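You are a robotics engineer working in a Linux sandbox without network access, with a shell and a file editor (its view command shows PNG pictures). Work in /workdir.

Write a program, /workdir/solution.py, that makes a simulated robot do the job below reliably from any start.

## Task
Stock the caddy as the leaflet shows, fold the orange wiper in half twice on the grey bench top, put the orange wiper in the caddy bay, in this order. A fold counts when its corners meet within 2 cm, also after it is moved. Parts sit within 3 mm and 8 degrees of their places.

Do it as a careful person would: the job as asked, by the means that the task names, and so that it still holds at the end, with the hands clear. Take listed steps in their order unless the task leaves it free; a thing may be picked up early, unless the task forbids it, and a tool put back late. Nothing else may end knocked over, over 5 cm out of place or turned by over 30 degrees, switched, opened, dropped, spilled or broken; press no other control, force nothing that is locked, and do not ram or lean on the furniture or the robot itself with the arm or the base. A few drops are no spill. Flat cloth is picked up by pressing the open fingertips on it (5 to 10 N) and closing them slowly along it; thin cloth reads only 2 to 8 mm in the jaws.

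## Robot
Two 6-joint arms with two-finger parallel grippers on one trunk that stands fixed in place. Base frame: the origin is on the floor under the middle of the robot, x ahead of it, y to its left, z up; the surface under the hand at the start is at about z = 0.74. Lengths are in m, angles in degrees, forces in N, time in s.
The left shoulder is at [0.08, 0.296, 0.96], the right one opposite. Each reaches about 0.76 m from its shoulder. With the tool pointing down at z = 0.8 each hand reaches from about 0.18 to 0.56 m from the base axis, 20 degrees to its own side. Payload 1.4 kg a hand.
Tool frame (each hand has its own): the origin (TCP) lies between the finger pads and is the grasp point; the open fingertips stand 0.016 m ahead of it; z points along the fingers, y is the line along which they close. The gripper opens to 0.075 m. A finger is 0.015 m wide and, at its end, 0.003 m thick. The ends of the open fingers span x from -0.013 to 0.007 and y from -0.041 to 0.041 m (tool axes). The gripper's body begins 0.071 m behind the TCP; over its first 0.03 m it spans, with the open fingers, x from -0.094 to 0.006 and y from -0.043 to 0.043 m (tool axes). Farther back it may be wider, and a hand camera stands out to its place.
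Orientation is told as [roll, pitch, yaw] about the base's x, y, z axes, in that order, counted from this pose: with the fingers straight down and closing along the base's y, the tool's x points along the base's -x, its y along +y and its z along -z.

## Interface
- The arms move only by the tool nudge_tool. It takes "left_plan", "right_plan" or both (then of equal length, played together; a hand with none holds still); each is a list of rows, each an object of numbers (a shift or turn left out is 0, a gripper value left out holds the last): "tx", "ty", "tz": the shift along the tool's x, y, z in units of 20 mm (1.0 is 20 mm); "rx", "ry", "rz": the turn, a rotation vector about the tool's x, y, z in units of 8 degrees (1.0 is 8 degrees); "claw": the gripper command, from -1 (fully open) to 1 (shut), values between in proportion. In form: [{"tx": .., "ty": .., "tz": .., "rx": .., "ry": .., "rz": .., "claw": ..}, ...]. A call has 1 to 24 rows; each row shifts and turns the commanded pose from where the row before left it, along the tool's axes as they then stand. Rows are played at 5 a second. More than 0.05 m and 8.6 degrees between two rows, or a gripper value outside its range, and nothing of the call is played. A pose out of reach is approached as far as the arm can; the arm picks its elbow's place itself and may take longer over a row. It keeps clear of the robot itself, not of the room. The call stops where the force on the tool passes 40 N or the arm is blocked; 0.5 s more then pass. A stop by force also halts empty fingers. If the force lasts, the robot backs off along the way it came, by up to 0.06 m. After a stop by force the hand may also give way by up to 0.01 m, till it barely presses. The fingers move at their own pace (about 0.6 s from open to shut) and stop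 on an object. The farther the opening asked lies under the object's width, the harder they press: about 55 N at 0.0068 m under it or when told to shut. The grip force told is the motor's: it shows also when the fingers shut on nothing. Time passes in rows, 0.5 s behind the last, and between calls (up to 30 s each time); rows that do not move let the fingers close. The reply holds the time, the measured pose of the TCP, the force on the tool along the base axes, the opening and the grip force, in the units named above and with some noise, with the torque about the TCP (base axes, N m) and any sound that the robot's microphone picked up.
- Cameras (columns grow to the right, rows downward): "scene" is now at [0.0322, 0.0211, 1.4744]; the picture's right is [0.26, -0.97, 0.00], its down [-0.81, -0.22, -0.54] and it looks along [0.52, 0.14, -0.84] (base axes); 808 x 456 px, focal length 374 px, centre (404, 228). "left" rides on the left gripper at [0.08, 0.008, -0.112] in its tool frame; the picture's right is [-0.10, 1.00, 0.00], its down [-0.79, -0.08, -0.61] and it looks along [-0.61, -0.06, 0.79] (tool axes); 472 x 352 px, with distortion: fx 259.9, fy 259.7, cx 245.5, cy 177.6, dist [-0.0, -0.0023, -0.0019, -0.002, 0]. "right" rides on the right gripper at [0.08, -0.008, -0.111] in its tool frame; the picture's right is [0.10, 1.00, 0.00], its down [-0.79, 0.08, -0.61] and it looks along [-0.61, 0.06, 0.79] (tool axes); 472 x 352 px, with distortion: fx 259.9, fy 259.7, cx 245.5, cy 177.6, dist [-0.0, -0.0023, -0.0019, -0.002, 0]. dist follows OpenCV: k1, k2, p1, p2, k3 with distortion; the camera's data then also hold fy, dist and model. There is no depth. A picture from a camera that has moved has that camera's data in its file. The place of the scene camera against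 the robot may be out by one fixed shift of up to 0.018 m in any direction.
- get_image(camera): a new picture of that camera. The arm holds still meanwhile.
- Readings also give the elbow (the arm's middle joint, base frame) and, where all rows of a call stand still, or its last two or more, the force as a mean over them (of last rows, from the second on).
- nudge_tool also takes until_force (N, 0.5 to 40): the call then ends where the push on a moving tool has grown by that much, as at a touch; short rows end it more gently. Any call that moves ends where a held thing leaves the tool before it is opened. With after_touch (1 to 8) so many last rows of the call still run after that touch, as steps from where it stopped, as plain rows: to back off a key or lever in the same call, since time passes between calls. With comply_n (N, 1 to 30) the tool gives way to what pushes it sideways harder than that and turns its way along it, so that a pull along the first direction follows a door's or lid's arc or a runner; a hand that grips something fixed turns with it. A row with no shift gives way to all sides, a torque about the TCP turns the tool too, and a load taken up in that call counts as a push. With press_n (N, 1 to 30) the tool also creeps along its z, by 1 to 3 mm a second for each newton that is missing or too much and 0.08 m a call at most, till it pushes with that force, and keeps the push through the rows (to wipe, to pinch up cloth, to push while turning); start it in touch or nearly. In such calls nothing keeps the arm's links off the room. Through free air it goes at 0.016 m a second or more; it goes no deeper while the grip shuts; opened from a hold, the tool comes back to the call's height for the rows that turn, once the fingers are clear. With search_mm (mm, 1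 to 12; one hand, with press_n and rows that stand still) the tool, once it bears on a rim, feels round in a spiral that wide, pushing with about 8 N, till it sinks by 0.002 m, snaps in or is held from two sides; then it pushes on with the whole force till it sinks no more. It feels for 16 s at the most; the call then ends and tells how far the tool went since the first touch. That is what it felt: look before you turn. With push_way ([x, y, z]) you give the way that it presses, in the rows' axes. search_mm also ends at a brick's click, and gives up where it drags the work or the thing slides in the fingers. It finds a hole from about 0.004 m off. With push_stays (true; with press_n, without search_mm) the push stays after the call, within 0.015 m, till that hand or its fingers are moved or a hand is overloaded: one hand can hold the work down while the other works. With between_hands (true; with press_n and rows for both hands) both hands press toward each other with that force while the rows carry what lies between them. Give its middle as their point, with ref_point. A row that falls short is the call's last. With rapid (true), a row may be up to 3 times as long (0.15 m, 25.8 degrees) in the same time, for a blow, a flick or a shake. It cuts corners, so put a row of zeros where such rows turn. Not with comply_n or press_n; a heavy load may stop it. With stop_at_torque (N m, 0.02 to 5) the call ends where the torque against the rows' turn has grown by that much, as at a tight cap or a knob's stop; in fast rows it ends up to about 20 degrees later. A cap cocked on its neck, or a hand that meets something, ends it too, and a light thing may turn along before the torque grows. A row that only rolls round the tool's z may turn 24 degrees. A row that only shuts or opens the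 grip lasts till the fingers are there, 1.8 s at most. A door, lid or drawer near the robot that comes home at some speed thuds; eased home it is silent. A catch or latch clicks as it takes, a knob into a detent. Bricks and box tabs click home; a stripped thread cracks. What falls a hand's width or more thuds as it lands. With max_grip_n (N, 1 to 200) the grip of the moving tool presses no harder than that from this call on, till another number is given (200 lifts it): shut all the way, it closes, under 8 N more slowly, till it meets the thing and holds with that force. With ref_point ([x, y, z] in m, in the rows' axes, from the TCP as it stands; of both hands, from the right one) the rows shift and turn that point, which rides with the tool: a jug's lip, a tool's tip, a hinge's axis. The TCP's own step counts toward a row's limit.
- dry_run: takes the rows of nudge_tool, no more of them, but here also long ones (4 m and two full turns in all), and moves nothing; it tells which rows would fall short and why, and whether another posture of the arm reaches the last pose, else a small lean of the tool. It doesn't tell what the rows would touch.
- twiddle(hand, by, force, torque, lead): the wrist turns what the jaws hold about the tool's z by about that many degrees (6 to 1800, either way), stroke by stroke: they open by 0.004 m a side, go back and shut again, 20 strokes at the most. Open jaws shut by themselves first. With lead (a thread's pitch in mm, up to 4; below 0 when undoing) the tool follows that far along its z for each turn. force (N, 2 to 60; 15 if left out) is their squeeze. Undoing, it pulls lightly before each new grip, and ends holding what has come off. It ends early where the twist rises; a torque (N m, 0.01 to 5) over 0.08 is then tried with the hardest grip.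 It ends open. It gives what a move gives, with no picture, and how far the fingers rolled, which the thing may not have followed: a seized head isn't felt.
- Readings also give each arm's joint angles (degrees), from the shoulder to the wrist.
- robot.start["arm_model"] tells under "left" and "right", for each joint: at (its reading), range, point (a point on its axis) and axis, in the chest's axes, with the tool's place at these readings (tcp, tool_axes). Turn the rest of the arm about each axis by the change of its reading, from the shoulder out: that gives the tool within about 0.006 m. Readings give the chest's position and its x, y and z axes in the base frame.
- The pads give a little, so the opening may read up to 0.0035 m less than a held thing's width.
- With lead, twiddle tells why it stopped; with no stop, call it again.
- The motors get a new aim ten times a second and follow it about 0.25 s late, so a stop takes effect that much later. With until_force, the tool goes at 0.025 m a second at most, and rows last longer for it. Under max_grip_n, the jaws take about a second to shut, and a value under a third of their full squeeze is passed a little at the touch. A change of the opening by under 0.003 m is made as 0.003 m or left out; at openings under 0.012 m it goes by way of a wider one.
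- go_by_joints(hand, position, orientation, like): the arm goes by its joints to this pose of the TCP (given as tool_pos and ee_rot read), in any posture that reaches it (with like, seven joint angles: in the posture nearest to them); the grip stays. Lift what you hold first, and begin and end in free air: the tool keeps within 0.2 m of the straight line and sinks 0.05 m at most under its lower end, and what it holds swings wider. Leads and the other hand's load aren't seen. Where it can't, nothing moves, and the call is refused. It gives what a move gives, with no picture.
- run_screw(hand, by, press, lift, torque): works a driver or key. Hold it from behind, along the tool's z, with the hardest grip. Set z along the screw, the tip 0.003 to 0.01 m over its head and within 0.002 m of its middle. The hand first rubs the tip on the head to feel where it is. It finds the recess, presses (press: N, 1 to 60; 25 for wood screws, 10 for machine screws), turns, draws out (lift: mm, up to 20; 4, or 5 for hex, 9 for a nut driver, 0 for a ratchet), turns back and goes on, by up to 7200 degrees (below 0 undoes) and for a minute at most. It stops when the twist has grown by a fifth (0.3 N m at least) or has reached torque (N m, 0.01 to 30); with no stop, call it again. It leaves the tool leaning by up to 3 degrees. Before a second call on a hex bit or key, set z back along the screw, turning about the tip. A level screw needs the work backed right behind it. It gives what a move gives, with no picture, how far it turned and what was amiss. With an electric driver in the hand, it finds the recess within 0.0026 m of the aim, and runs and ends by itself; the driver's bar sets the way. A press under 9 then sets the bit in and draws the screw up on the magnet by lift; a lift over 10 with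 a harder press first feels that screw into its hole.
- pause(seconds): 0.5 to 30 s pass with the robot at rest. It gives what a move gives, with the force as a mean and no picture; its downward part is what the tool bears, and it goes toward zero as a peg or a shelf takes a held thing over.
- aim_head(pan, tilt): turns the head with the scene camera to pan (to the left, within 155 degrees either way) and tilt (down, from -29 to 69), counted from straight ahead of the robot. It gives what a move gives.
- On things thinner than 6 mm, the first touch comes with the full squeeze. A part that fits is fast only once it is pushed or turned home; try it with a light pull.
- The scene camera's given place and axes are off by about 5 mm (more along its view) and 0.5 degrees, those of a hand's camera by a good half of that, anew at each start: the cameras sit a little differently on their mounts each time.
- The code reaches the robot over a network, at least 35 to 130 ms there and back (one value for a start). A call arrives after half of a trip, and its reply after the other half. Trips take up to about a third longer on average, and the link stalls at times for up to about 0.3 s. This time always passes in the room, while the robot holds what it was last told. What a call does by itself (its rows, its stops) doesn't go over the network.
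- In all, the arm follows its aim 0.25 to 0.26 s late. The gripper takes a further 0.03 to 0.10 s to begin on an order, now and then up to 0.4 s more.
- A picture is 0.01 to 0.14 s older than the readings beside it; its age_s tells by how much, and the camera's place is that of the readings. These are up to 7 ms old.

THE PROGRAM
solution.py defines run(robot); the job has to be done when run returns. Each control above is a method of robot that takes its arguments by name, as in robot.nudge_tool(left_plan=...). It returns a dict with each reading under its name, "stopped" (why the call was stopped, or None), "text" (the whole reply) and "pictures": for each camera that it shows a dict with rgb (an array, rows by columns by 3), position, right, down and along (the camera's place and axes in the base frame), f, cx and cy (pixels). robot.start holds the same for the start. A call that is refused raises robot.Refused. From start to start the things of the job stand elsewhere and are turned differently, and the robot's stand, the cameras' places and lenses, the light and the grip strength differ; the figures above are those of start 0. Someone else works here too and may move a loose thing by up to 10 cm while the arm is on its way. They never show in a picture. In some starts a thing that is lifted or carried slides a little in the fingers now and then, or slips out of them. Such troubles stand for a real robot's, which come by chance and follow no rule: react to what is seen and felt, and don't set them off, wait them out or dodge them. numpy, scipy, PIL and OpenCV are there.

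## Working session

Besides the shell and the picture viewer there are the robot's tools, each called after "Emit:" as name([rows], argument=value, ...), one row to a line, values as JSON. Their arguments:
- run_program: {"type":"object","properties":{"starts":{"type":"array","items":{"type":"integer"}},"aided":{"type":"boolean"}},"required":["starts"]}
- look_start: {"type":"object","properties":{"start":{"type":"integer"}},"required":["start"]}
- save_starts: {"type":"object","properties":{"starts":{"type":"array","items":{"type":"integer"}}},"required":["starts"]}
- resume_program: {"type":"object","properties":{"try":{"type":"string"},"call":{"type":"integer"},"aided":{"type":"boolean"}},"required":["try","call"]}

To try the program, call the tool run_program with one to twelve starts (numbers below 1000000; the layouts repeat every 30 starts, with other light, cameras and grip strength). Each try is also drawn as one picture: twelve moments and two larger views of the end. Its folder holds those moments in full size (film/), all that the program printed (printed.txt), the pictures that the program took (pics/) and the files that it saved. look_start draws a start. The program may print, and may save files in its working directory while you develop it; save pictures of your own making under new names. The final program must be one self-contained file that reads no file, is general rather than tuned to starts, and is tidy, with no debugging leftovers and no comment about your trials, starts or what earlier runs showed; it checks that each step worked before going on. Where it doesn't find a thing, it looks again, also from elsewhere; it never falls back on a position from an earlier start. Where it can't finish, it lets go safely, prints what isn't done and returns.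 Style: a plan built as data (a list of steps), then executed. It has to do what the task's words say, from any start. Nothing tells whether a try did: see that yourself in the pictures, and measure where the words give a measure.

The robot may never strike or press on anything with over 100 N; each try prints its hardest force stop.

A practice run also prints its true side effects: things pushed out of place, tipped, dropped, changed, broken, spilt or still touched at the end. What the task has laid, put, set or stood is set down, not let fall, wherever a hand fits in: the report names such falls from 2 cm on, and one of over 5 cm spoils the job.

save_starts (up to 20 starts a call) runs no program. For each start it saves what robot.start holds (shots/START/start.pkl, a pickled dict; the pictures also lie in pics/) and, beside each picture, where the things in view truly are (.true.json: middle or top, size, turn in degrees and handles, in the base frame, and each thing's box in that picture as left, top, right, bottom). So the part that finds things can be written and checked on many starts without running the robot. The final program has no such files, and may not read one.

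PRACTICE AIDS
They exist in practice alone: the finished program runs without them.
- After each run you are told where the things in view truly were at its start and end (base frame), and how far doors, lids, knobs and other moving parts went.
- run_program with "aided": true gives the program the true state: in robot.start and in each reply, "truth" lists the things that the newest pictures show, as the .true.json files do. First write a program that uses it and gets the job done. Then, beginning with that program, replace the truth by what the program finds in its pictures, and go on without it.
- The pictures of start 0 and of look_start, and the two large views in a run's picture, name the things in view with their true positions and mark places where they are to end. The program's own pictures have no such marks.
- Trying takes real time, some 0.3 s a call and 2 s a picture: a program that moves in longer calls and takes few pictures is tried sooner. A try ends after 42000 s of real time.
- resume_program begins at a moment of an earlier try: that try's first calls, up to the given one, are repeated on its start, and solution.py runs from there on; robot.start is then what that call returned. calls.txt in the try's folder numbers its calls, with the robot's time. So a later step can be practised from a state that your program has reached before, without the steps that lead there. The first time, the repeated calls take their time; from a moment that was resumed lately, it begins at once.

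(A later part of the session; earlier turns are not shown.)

```bash
cd /workdir/dev; cat src/45_survey.py; grep -a "no-go\|TROUBLE" ../runs/197_start7/log.txt | cut -c1-150 | sed -n 33,46p; grep -a "^c20[2-6] " ../runs/197_start7/moves.txt | cut -c1-260
```

```text
# ---------------------------------------------------------------- surveying the bench

PART_HAND = "left"
PART_CHART = Chart((0.14, -0.45), (0.90, 0.62), 0.002)
CLOSE_BY, GOOD_MATCH = 0.40, 0.42
# The merit of a sighting that will do for a part known to be there, of two that will do for any part, and of one.
LIKELY, FAIR, CERTAIN = 0.6, 0.7, 0.85


def bench_edge(view, starts, way):
    """How far the bench reaches along a way from a row of points, up to its dark trim or to what hides it."""
    steps = np.arange(0, 0.45, 0.002)
    light = np.median(view.sample(view.project(starts[:, None] + steps[:, None] * way), brightness(view.rgb)[..., 0]), 0)
    return steps[np.r_[light[:-3] - light[3:] > 0.25, True].argmax() + 2]


def find_leaflet(view, caddy):
    """The pose of the pale board that leans back behind the caddy."""
    edge = [(0, y, 0) for y in np.linspace(-0.19, 0.19, 16)] + [(0, y, z) for y in (-0.21, 0.21) for z in np.linspace(0.015, 0.07, 5)]
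    outward = np.array([(0, 0, -0.007)] * 16 + [(0, -0.008, 0)] * 5 + [(0, 0.008, 0)] * 5)
    places = (Chart((0.15, -0.25), (0.40, 0.2), 0.006).points(BENCH_Z) + caddy[:3, 3]).reshape(-1, 1, 3)
    light, best = brightness(view.smooth)[..., 0], (-np.inf, None)
    for heading in range(-24, 25, 3):
        axes = Rotation.from_euler("yz", [LEAFLET_LEAN, heading], degrees=True).as_matrix()
        inner, outer = (view.sample(view.project(places + (edge + side * outward) @ axes.T), light) for side in (-1, 1))
        scores = (np.clip(inner - outer, -0.1, 0.3) + np.clip(inner - brightness(bench_colour(view)), -0.3, 0.2)).mean(1)
        best = max(best, (scores.max(), pose_of(places[scores.argmax(), 0], axes)), key=lambda each: each[0])
    return best[1]


def find_room(view, arms):
    """The caddy, the bench's front edge, the wall beside it and the leaflet, from a scene picture."""
    caddy = find_caddy(view)
    if caddy is None:
        raise Trouble("the caddy is not seen")
    x, y = caddy[:2, 3]
    beside = Chart((x - 0.1, y + 0.2), (x + 0.3, y + 0.2), 0.01).points(BENCH_Z)[:, 0]
    before = Chart((x - 0.1, y - 0.4), (x - 0.1, y + 0.3), 0.01).points(BENCH_Z)[0]
    return Room(arms, caddy, x - 0.095 - bench_edge(view, before, level(180)), y + 0.204 + bench_edge(view, beside, level(90)), find_leaflet(view, caddy))


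def open_places(view, room):
    """The chart's points on whatever a part could rest on, and which of them the view is good for."""
    places = PART_CHART.points(0.0)
    places[..., 2] = room.floor(places)
    eye, local = (carry(np.linalg.inv(room.leaflet), each) for each in (view.eye, places))
    on_board = eye + (local - eye) * (eye[0] / np.minimum(eye[0] - local[..., :1], -1e-6))
    behind = (local[..., 0] > -0.005) & (box_distance(on_board, *LEAFLET_BOX) < 0.005 + 0.3 * local[..., 0])
    near = view.tool is None or np.linalg.norm(places - view.eye, axis=-1) < CLOSE_BY
    return places, (places[..., 0] > room.front - 0.025) & (places[..., 1] < room.wall) & ~behind & near


def likely_parts(maps, kind, places, allowed, lying, hidden):
    """The few places where a kind fits a view best, standing or lying."""
    pivot = 0.3 * kind.heights[2]
    pivots = places + UP * (kind.radius if lying else pivot)
    painted = maps.view.sample(maps.view.project(pivots), maps[kind.paint]) > 0.3
    cells = np.argwhere(allowed & ndimage.binary_dilation(painted, iterations=3))
    cells = cells[::1 + len(cells) // (3000 if lying else 20000)]
    if not len(cells):
        return []
    axes, pivots = level(np.arange(0, 360, 15)) if lying else [UP], pivots[tuple(cells.T)]
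    scores = np.array([match_part(maps, kind, pivots - pivot * axis, axis, hidden) for axis in axes])
    parts = []
    while len(parts) < 4 and scores.max() > 0.2:
        turn, best = np.unravel_index(scores.argmax(), scores.shape)
        parts.append(Part(kind, pivots[best] - pivot * axes[turn], axes[turn]))
        scores[:, np.linalg.norm(pivots - pivots[best], axis=1) < 0.012] = 0
    return parts


def find_parts(view, room, lying):
    """The missing parts that a view shows, standing or lying; what fits best is taken first and is not taken for anything else."""
    maps, (places, allowed) = paints_of(view), open_places(view, room)
    found, hidden = {}, cover(view, room.parts.values())
    options = [part for kind in missing_kinds(room) for part in likely_parts(maps, kind, places, allowed, lying, hidden)]
    while options:
        scores = [match_part(maps, part.kind, part.foot[None], part.axis, hidden)[0] for part in options]
        best = options[np.argmax(scores)]
        dbg('find', view.n, lying, best.kind.name, best.foot, round(max(scores), 2))  #dbg
        if max(scores) < GOOD_MATCH:
            break
        found[best.kind] = best
        hidden = cover(view, [*room.parts.values(), *found.values()], grow=1)
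        options = [part for part in options if part.kind != best.kind and best.distance(part.middle) > 0]
    return found


def hidden_for(view, room, part):
    """A test for a part's points that a view does not show: behind nearer parts or fingers, or within the deck."""
    ahead = [other for other in room.parts.values() if other.kind != part.kind
             and np.linalg.norm((other.middle - view.eye)[:2]) < np.linalg.norm((part.middle - view.eye)[:2])]
    covered = cover(view, ahead)

    def hidden(points):
        below = np.maximum(DECK_Z + 0.001 - points[..., 2:], 0) / (view.eye[2] - points[..., 2:])
        return covered(points) | ((below[..., 0] > 0) & (room.floor(points + below * (view.eye - points)) == DECK_Z))

    return hidden


def shows(view, room, part):
    """Whether enough of a part's place is in a hand's picture, and not end on, to tell if the part is there."""
    points, sight = part_outline(part, view)[0], part.middle - view.eye
    points = points[points[:, 2] > DECK_Z] if part.seated else points
    return np.linalg.norm(sight) < CLOSE_BY and abs(unit(sight) @ part.axis) < 0.97 and hidden_for(view, room, part)(points).mean() < 0.35


def sight_part(view, room, part, within):
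    """A resting part as a hand's picture shows it near its place, and the merit of that sighting."""
    hidden, upright = hidden_for(view, room, part), part.tilt < 45
    shifts = Chart((-within,) * 2, (within,) * 2, 0.001 if upright else 0.002).points(0).reshape(-1, 3)
    axes = [UP] if upright else level(heading_of(part.axis) + np.arange(-20, 21, 5))
    rough, score = best_match(paints_of(view), part, shifts, axes, hidden, part.kind.length / 3)
    height = BAY_Z if part.seated else room.floor(rough.middle) + (0 if upright else part.kind.radius)
    slack = np.radians(3 if part.seated or not upright else 0.3)

    def prior(each):
        return np.r_[(each.foot[2] - height) / 0.0008, (each.axis[:2] if upright else each.axis[2:]) / slack,
                     (each.middle - part.middle)[:2] / (within / 2.5)]

    seen, share = max((fit_part(view, start, hidden, prior) for start in (part, rough)), key=lambda fit: fit[1] - 0.01 * np.sum(prior(fit[0]) ** 2))
    dbg_part('sight', view, room, seen, score, share)  #dbg
    return replace(seen, sure=True), (share + 0.3 * score) * (score > 0.05)


def in_sight(pose, points):
    """Which points a hand's camera sees from close by and clear of the fingers."""
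    local = carry(np.linalg.inv(pose), points) - CAMERA_PLACE
    slope, aside = (local[:, :2] / np.maximum(local[:, 2:], 1e-3)).T
    return (np.abs(slope + 0.38) < 0.22) & (np.abs(aside) < 0.6) & (np.linalg.norm(local, axis=1) < CLOSE_BY - 0.03)


def look_at(rig, room, targets, eyes):
    """A free, slanting picture from close by of the first target and of as many others as may be, from a new side; or None."""
    others = [part for part in room.parts.values() if 0 < part.distance(targets[0]) < 0.1]

    def merit(pose):
        back = unit(carry(pose, CAMERA_PLACE) - targets[0])
        blocked = any(part.distance(targets[0] + np.outer(np.arange(0.02, 0.11, 0.01), back)).min() < 0.008 for part in others)
        return (in_sight(pose, targets).sum() - gap(rig.arms[PART_HAND].pose, pose)[1] / 40 - 25 * max(back[2] - 0.82, 0) - 3 * blocked
                - sum(max(1 - abs(wrapped(heading_of(back) - heading_of(earlier - targets[0]))) / 45, 0) for earlier in eyes) * 5)

    pose = max(viewpoints(room, PART_HAND, targets[0]), default=None, key=merit)
    if pose is not None:
        travel(rig, room, {PART_HAND: pose}, height=BENCH_Z + 0.16, rest=1)
        eyes.append(carry(pose, CAMERA_PLACE))
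        return rig.look(PART_HAND)


def missing_kinds(room):
    return [kind for kind in KINDS if kind not in room.parts and not (room.held and room.held.kind == kind)]


def inspect_parts(rig, room, eyes=()):
    """Look from close by, and not from eyes, at the parts that are not sure; forget those that do not show.

    From one side a lying part may look like a standing one, so after trouble a loose part has to show from two.
    """
    eyes, failures, glimpsed = list(eyes), [], set()
    while unsure := sorted((part for part in room.parts.values() if not part.sure), key=lambda part: part.foot[0]):
        view = look_at(rig, room, np.array([part.middle for part in unsure]), eyes)
        for part in filter(partial(shows, view, room), unsure) if view else ():
            seen, merit = sight_part(view, room, part, 0.004 if part.seated else 0.016)
            if merit > CERTAIN and (part.seated or not room.troubled) or merit > FAIR and part.kind in glimpsed:
                room.parts[part.kind] = seen if not part.seated else replace(part, sure=True)
            elif merit > FAIR:
                glimpsed.add(part.kind)
        if not room.parts[unsure[0].kind].sure:
            failures.append(unsure[0].kind)
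            if failures.count(unsure[0].kind) == 3:
                del room.parts[unsure[0].kind]


def search_bench(rig, room):
    """Go over the bench with the hand's camera as long as parts are missing."""
    unseen = Chart((room.front + 0.04, -0.15), (room.caddy[0, 3] + 0.3, room.wall - 0.06), 0.07).points(BENCH_Z).reshape(-1, 3)
    unseen = unseen[np.argsort(np.linalg.norm(unseen - room.last_hold, axis=1))]
    while missing_kinds(room) and len(unseen):
        view, unseen = look_at(rig, room, unseen, []), unseen[1:]
        if view:
            unseen = unseen[~in_sight(view.tool, unseen)]
            sightings = [sight_part(view, room, part, 0.004) for lying in (False, True) for part in find_parts(view, room, lying).values()]
            room.parts |= {seen.kind: replace(seen, sure=False) for seen, merit in sorted(sightings, key=lambda each: each[1]) if merit > FAIR}
            inspect_parts(rig, room)


def resight_caddy(rig, room):
    """Put the caddy's place right by a look at its deck from close by."""
    middle = np.mean([kind.socket for kind in KINDS], 0)
    view = look_at(rig, room, carry(room.caddy, [middle] + [kind.socket for kind in KINDS]), [])
    held = [room.held.moved(view.tool)] if view and room.held else []
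    sighting = view and sight_deck(view, room.caddy, 20, cover(view, [*held, *room.parts.values()]))
    if sighting:
        heading = heading_of(sighting.caddy[:3, 0])
        place = view.on_plane(view.project(carry(sighting.caddy, middle)), DECK_Z) - carry(turn_about_z(heading), middle)
        room.shift_caddy(caddy_pose(*place[:2], heading))


def follow_caddy(rig, room, view):
    """Take over the caddy's place where a scene picture shows that it has been moved."""
    seen = find_caddy(view)
    if seen is not None and (np.array(gap(room.caddy, seen)) > (0.005, 1.2)).any():
        dbg('CADDY MOVED', gap(room.caddy, seen))  #dbg
        room.shift_caddy(seen)
        resight_caddy(rig, room)


def survey_room(rig, room):
    """Look over the whole bench anew and find every part; those that sit in the caddy go with it."""
    park(rig, room)
    view = rig.look("scene")
    follow_caddy(rig, room, view)
    room.leaflet = find_leaflet(view, room.caddy)
    for part in room.parts.values():
        shifts = Chart((-4, -4), (4, 4), 1).points(0).reshape(-1, 3) * (0.0005 if part.seated else 0.002)
        part.sure = best_match(paints_of(view), part, shifts, [part.axis], hidden_for(view, room, part))[1] > GOOD_MATCH
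    seats = [kind.seat(room.caddy) for kind in missing_kinds(room)]
    room.parts |= {seat.kind: seat for seat in seats if np.linalg.norm((seat.foot - room.last_hold)[:2]) < 0.03}
    inspect_parts(rig, room)
    for lying in (False, True):
        room.parts |= find_parts(view, room, lying)
        inspect_parts(rig, room)
    search_bench(rig, room)
    room.just_surveyed = True
[457s c245 t360.0] detour no-go gauge [0.3668 0.5327 0.748 ] [ 0.5349 -0.8449  0.    ] 66.7
[465s c247 t370.3] sight 70 no-go gauge [0.86 0.7 ] err [ 3.7 18.9 -0.8] tilt 90.9 90
[466s c249 t372.1] sight 71 no-go gauge [0.89 0.61] err [ 3.8 18.4 -1.8] tilt 92.3 90
[470s c251 t375.3] grip no-go gauge 0.016 0.0147 [-0.1 -0.5  2. ]
[481s c255 t383.9] held 72 no-go gauge [0.97 0.58 1.83] err [ 11.7 -17.3  -1.9] tilt 89.9 92
[484s c257 t385.9] held 73 no-go gauge [0.96 0.88 0.56 0.65] err [ 11.3 -17.6  -3. ] tilt 89.8 92
[492s c263 t392.9] sight 74 no-go gauge [0.81 0.44] err [ 10.9 -17.7   0.3] tilt 89.5 90
[493s c263 t392.9] direct no-go gauge True inf inf
[494s c263 t392.9] direct no-go gauge False 7.8 8.5
[498s c265 t397.4] sight 75 no-go gauge [0.84 0.55] err [  8.9 -16.8  -0.1] tilt 90.1 90
[500s c267 t399.4] sight 76 no-go gauge [0.82 0.61] err [  9.5 -17.6  -1.5] tilt 91.9 90
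[504s c269 t402.6] grip no-go gauge 0.016 0.0149 [-1.9 -1.6 -1.2]
[512s c272 t409.3] held 77 no-go gauge [0.87 1.12 0.77 4.45] err [ 3.4 -0.5 19.5] tilt 0.9 179
[517s c274 t412.0] held 78 no-go gauge [1.12 0.93 0.99 0.92 0.7  0.47] err [ 2.1 -1.1 19.5] tilt 1.0 178
c202 t283.6 left at [0.5172 0.1673 0.8731] off [-1.9  7.4 56.5] [   9.39   -8.63    2.44    7.29    0.67 -205.19] F [ 3.  -1.8  0.4] open 0.0149 {} None ['left hand out of reach, approached as far as the arm can: row 6 (row 6: joint 6 at its end (1 is at the s
c203 t284.9 left at [0.5172 0.1674 0.8728] off [-0.1 -0.2 -0.3] [ 0.03  0.    0.06 -0.07 -0.    0.03] F [ 1.12 -0.89  0.02] open 0.0149 {'max_grip_n': 35.0} None []
c205 t291.0 left at [0.3428 0.284  1.0838] off [ 61.3 -44.4 -67. ] [ 25.96  15.43   3.4   -5.59  19.02 -20.28] F [ 0.4 -0.9  1.2] open 0.0 {} stopped in row 8 (left hand): the held thing left the tool; the commanded pose is now the measured one ['heard: thud',
c206 t296.0 left at [0.5176 0.1648 0.8884] off [-0.7 -0.1 -0.9] [ 0.08 -0.28  0.68 -0.43  0.15  0.09] F [ 0.8 -0.3 -0.8] open 0.0 {} None []
```

```bash
cd /workdir/dev; cat > g3.py <<'EOF'
import sys,re,glob,numpy as np,cv2
from lib import *
import lib; lib.dbg=lambda *a:None; lib.dbg_part=lambda *a:None
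R='../runs/197_start7'; cal=lib._pk.load(open(glob.glob(R+'/s*_cal.pkl')[0],'rb')); kind=KINDS[8]; ims=[]
for n in (67,68,69,70,71,74,75,76):
    v=load_view(glob.glob(f'{R}/v{n:03d}_*.pkl')[0]); lib._D.truth=v.truth; room=dev_room(cal['caddy']); t=v.truth[kind.name]
    c=np.array(t['centre']); c[2]=BENCH_Z+0.008; out=[]
    for h in range(0,360,30):
        ax=level(h); p=Part(kind,c-ax*kind.length/2,ax)
        for sh in (0,0.017):
            s,m=sight_part(v,room,replace(p,foot=p.foot+sh*ax),0.006); out.append((round(m,2),round(heading_of(s.axis))))
    out.sort(reverse=True); b=out[0]; print(n,b,[o for o in out if abs(wrapped(o[1]-b[1]))>120][0])
    m=v.project(c); ims.append(cv2.resize(cv2.getRectSubPix(v.rgb,(150,150),tuple(map(float,m))),(300,300),interpolation=cv2.INTER_CUBIC)[...,::-1])
cv2.imwrite('../view/v.png',np.vstack([np.hstack(ims[:4]),np.hstack(ims[4:])]).clip(0,255).astype(np.uint8))
EOF
python3 g3.py
```

```text
67 (np.float64(1.14), -107) (np.float64(0.89), 74)
68 (np.float64(1.1), -108) (np.float64(1.08), 72)
69 (np.float64(1.23), -107) (np.float64(0.84), 74)
70 (np.float64(1.0), -106) (np.float64(0.95), 73)
71 (np.float64(0.89), 73) (np.float64(0.79), -108)
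74 (np.float64(0.97), 122) (np.float64(0.89), -61)
75 (np.float64(1.03), 122) (np.float64(0.81), -57)
76 (np.float64(1.15), 121) (np.float64(0.84), -59)
```

View /workdir/view/v.png

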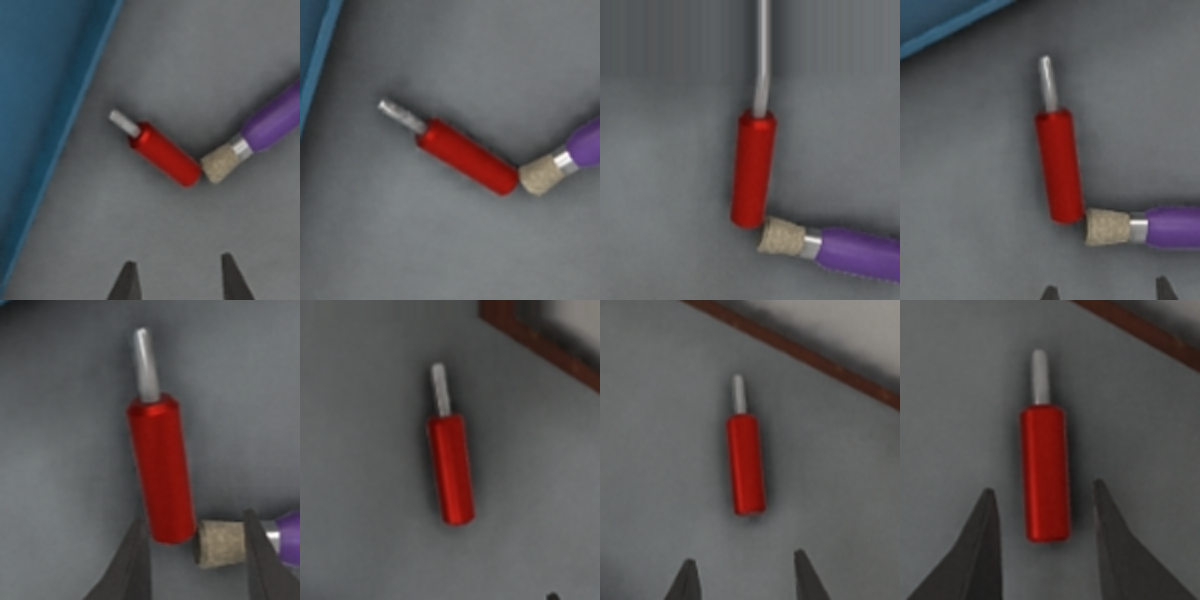

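```bash
cd /workdir/dev; cat > e.py <<'EOF'
from ed import *
sub('25_things.py','''    def frame(self, across''','''    def turned_round(self):
        """The part with its body in the same place, but end for end."""
        return replace(self, foot=self.foot + self.axis * (self.kind.shoulder + 0.002), axis=-self.axis)

    def frame(self, across''')
sub(SV,'''def in_sight(''','''def sight_either_way(view, room, part, within):
    """The same, for a lying part also with its ends the other way round."""
    seen, merit = sight_part(view, room, part, within)
    turned, rival = sight_part(view, room, seen.turned_round(), 0.006) if part.tilt > 45 else (None, 0)
    return (turned, rival) if rival > max(merit + 0.12, CERTAIN) else (seen, merit)


def in_sight(''')
sub(SV,'seen, merit = sight_part(view, room, part, 0.004 if part.seated else 0.016)','seen, merit = sight_either_way(view, room, part, 0.004 if part.seated else 0.016)')
sub(ST,'seen, merit = sight_part(view, room, part, within) if','seen, merit = sight_either_way(view, room, part, within) if')
sub(ST,'''is not where it should be")
    return seen''','''is not where it should be")
    if seen.axis @ part.axis < 0:
        room.parts[part.kind] = seen
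        raise Trouble(f"the {part.kind.name} lies the other way round")
    return seen''')
sub(ST,'''BENCH_Z + 0.14, rest=1)
    view = rig.look(PART_HAND)
    room.held, room.last_hold''','''BENCH_Z + 0.14, rest=1)
    if rig.arms[PART_HAND].opening < NO_PART:
        raise Trouble(f"the {kind.name} has slipped out of the fingers")
    view = rig.look(PART_HAND)
    room.held, room.last_hold''')
sub(ST,'''    way = way_with_held(room, place)
    go(''','''    way = way_with_held(room, place)
    if gap(rig.arms[PART_HAND].pose, way.clear_of(place))[1] > 40:
        travel(rig, room, {PART_HAND: way.clear_of(place)}, BENCH_Z + 0.14)
    go(''')
sub(ST,'if arm.opening < 0.007:','if arm.opening < NO_PART:')
sub(ST,'PART_GRIP = 35.0','PART_GRIP, NO_PART = 35.0, 0.007')
sub(F,'''def quarters_match(rig, room, outline):
    return corners_meet(rig, room, outline, 0.03) and lies_stacked(rig, room, outline, 0.03)
''','''def quarters_match(rig, room, outline):
    return corners_meet(rig, room, outline, 0.03) and lies_stacked(rig, room, outline, 0.03) and outline.creased < CREASED


def rests_in_bay(rig, room, outline):
    return quarters_match(rig, room, outline) and lies_in_bay(rig, room, outline)
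''')
sub(R,'smooth_corners, quarters_match, tries=8','smooth_corners, rests_in_bay, tries=12')
sub(R,'lies_flat, tries=50','lies_flat, tries=90')
EOF
python3 e.py; python3 build.py; sed -n 1,40p src/00_head.py; cat t_m.py | head -40; python3 go.py 197 | cut -c1-330
```

```text
"""Stock the press care caddy, fold the orange wiper twice and lay it in the caddy's bay.

Lengths are in metres and angles in degrees unless a name says otherwise. A pose is a
4 x 4 matrix in the base frame. The arms' readings are some degrees off, so the program
first fits their errors to pictures of the caddy's deck and then works in corrected poses.
"""

from collections import Counter
from collections.abc import Callable
from contextlib import suppress
from dataclasses import dataclass, field, replace
from functools import cached_property, lru_cache, partial
from itertools import permutations, product, repeat

import cv2
import numpy as np
from scipy import ndimage
from scipy.optimize import least_squares
from scipy.spatial.distance import cdist
from scipy.spatial.transform import Rotation

BENCH_Z, HEAD_TILT = 0.74, 57
UP = np.array([0.0, 0.0, 1.0])


class Trouble(Exception):
    """A step could not be done."""


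class Spoilt(Trouble):
    """A step could not be done, and it is no use to repeat it without those before it."""


# ---------------------------------------------------------------- poses


def pose_of(point, axes=np.eye(3)):
    pose = np.eye(4)
    pose[:3, :3], pose[:3, 3] = axes, point
    return pose
from mock import *
import sys
lib.ST=lambda *a:None; lib.dbg=lambda *a:print('   ',*a) if a[0] in('track',) and a[-1]>30 or a[0]=='chosen' and a[1]>8 else None
class O:
    def __init__(s,x0,x1,y0,y1,z): s.frame=np.array([[x0,y0,z],[x1,y0,z],[x1,y1,z],[x0,y1,z]]); s.middle=s.frame.mean(0)
lib.top_outline=lambda room,o:o; lib.sight_corner=lambda rig,h,e,d=0:e; lib.stays_behind=lambda *a:False
for cx,cy in [(.348,.055),(.398,.055),(.398,.105),(.448,.055),(.448,.105),(.448,.155),(.448,.205),(.498,.055),(.498,.105),(.498,.155)]:
    rig=MockRig(); caddy=caddy_pose(cx,cy,0); room=dev_room(caddy,rig.arms); c=working_corner(room)+[0,-0.015,0]; print(cx,cy)
    for name,f in [('iron1',lambda:smooth_corners(rig,room,O(c[0],c[0]+.149,c[1]-.298,c[1],c[2]))),('fold2',lambda:fold_second(rig,room,O(c[0],c[0]+.149,c[1]-.298,c[1],c[2]))),('stow',lambda:stow_wiper(rig,room,O(c[0],c[0]+.149,c[1]-.298,c[1]-.149,c[2]))),('bay',lambda:smooth_corners(rig,room,O(cx-.125,cx+.024,cy-.07,cy+.079,BAY_Z+.003)))]:
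        try: f()
        except Trouble as e: print(' ',name,'TROUBLE',e)
        L=[l['right'] for l in rig.log]; low=min(L[len(L)*3//4:],key=lambda p:tip_of(p)[2]) if L else None
        print(' ',name,low is not None and desc(low),'minsp %.3f cl %.3f'%(min([solve_arm('right',p[:3,3],p[:3,:3])[1] for p in L]+[9]),min([room.clearance(balls_at('right',p,0.016)) for p in L]+[9]))); park(rig,room); rig.log=[]
197:0 u89 t87! F1+ An- An+ F2+ Sw+ By- By- By- f24 u88! F1+ An+ F2+ Sw+ By+
197:1 u46 u69 t61 t56 u87 t72 d88! F1+ An- An- An-
197:2 u90 d82! F1+ An+ F2- u48 u90 t80! F1+ An- An+ F2+
197:22 u90! F1+ An+ F2+ u90! F1+ An+ F2+ Sw+ By+
197:25 u40 u89 t80 d89 d79 t68 u84 d87! F1+ An- An- An-
197:26 u91! F1+ An+ F2+ Sw+ By- By- By- f19 u88! F1+ An+ F2+ Sw+ By-
197:3 u41 u91! F1+ An- An- u91! F1+ An+ F2+ u89!
197:4 u56 u73 t69 t76 d95! F1+ An- An- An- r59 d87! F1+ An- An- An+ F2+ Sw+ By+
197:5 u77 d89 u90! F1+ An- An- uX u77 t79! F1+ An+ F2+ Sw+ By- By+
197:6 u95! F1+ An+ F2+ u88 d89! F1+ An- An-
197:7 u40 u40 u75 t73 dX u69
197:8 u94 t82! F1+ An+ F2+ Sw+ By- By- By- f35 uX
unfold 33 t 187 ok 10 ok&.87 10 .87 17 trouble 2
turnover 12 t 35 ok 4 ok&.87 1 .87 1 trouble 0
fold1 19 t 37 ok 19 ok&.87 0 .87 0 trouble 0
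align 32 t 62 ok 13 ok&.87 0 .87 0 trouble 0
fold2 13 t 30 ok 12 ok&.87 0 .87 0 trouble 0
stow 8 t 32 ok 8 ok&.87 0 .87 0 trouble 0
bay 15 t 56 ok 4 ok&.87 0 .87 0 trouble 0
fetch 3 t 35 ok 0 ok&.87 0 .87 0 trouble 0
drawback 10 t 42 ok 6 ok&.87 5 .87 7 trouble 1
reopen 1 t 33 ok 0 ok&.87 0 .87 0 trouble 0
```

```bash
cd /workdir/dev; cat > e.py <<'EOF'
from ed import *
between('00_head.py','class Spoilt','# ------','')
sub(R,'type(outcome) is Trouble','isinstance(outcome, Trouble)')
EOF
python3 e.py; grep -n Spoilt src/*; python3 build.py; cat > t_d.py <<'EOF'
from mock import *
lib.ST=lambda *a:None; lib.dbg=lambda *a:print('   ',*a) if a[0]=='chosen' and a[1]>8 else None
class O:
    creased=0.2
    def __init__(s,x0,x1,y0,y1,z): s.frame=np.array([[x0,y0,z],[x1,y0,z],[x1,y1,z],[x0,y1,z]]); s.middle=s.frame.mean(0)
lib.top_outline=lambda room,o:o
for cx,cy in [(.348,.055),(.398,.105),(.448,.055),(.448,.205),(.498,.055),(.498,.155)]:
    rig=MockRig(); caddy=caddy_pose(cx,cy,0); room=dev_room(caddy,rig.arms); c=working_corner(room)+[0,-0.015,0]; print(cx,cy)
    o=O(c[0],c[0]+.149,c[1]-.298,c[1]-.149,c[2]); o2=O(c[0],c[0]+.149,c[1]-.298,c[1]-.149,c[2]); o2.creased=0; lib.look_over=lambda *a:o2
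    try: smooth_stack(rig,room,o)
    except Trouble as e: print('TROUBLE',e)
print(sorted(c['start'] for c in lib._CAL.values()))
EOF
python3 t_d.py; ./B.sh plan.py '((),1150)' 25 none.py; df -h /workdir | tail -1
```

```text
0.348 0.055
0.398 0.105
0.448 0.055
0.448 0.205
0.498 0.055
0.498 0.155
[0, 1, 2, 3, 4, 5, 6, 7, 8, 9, 10, 11, 12, 13, 14, 15, 16, 17, 18, 19, 20, 21, 22, 23, 24, 25, 26, 27, 28, 29]
/dev/vda        252G   20G   62G  24% /
```

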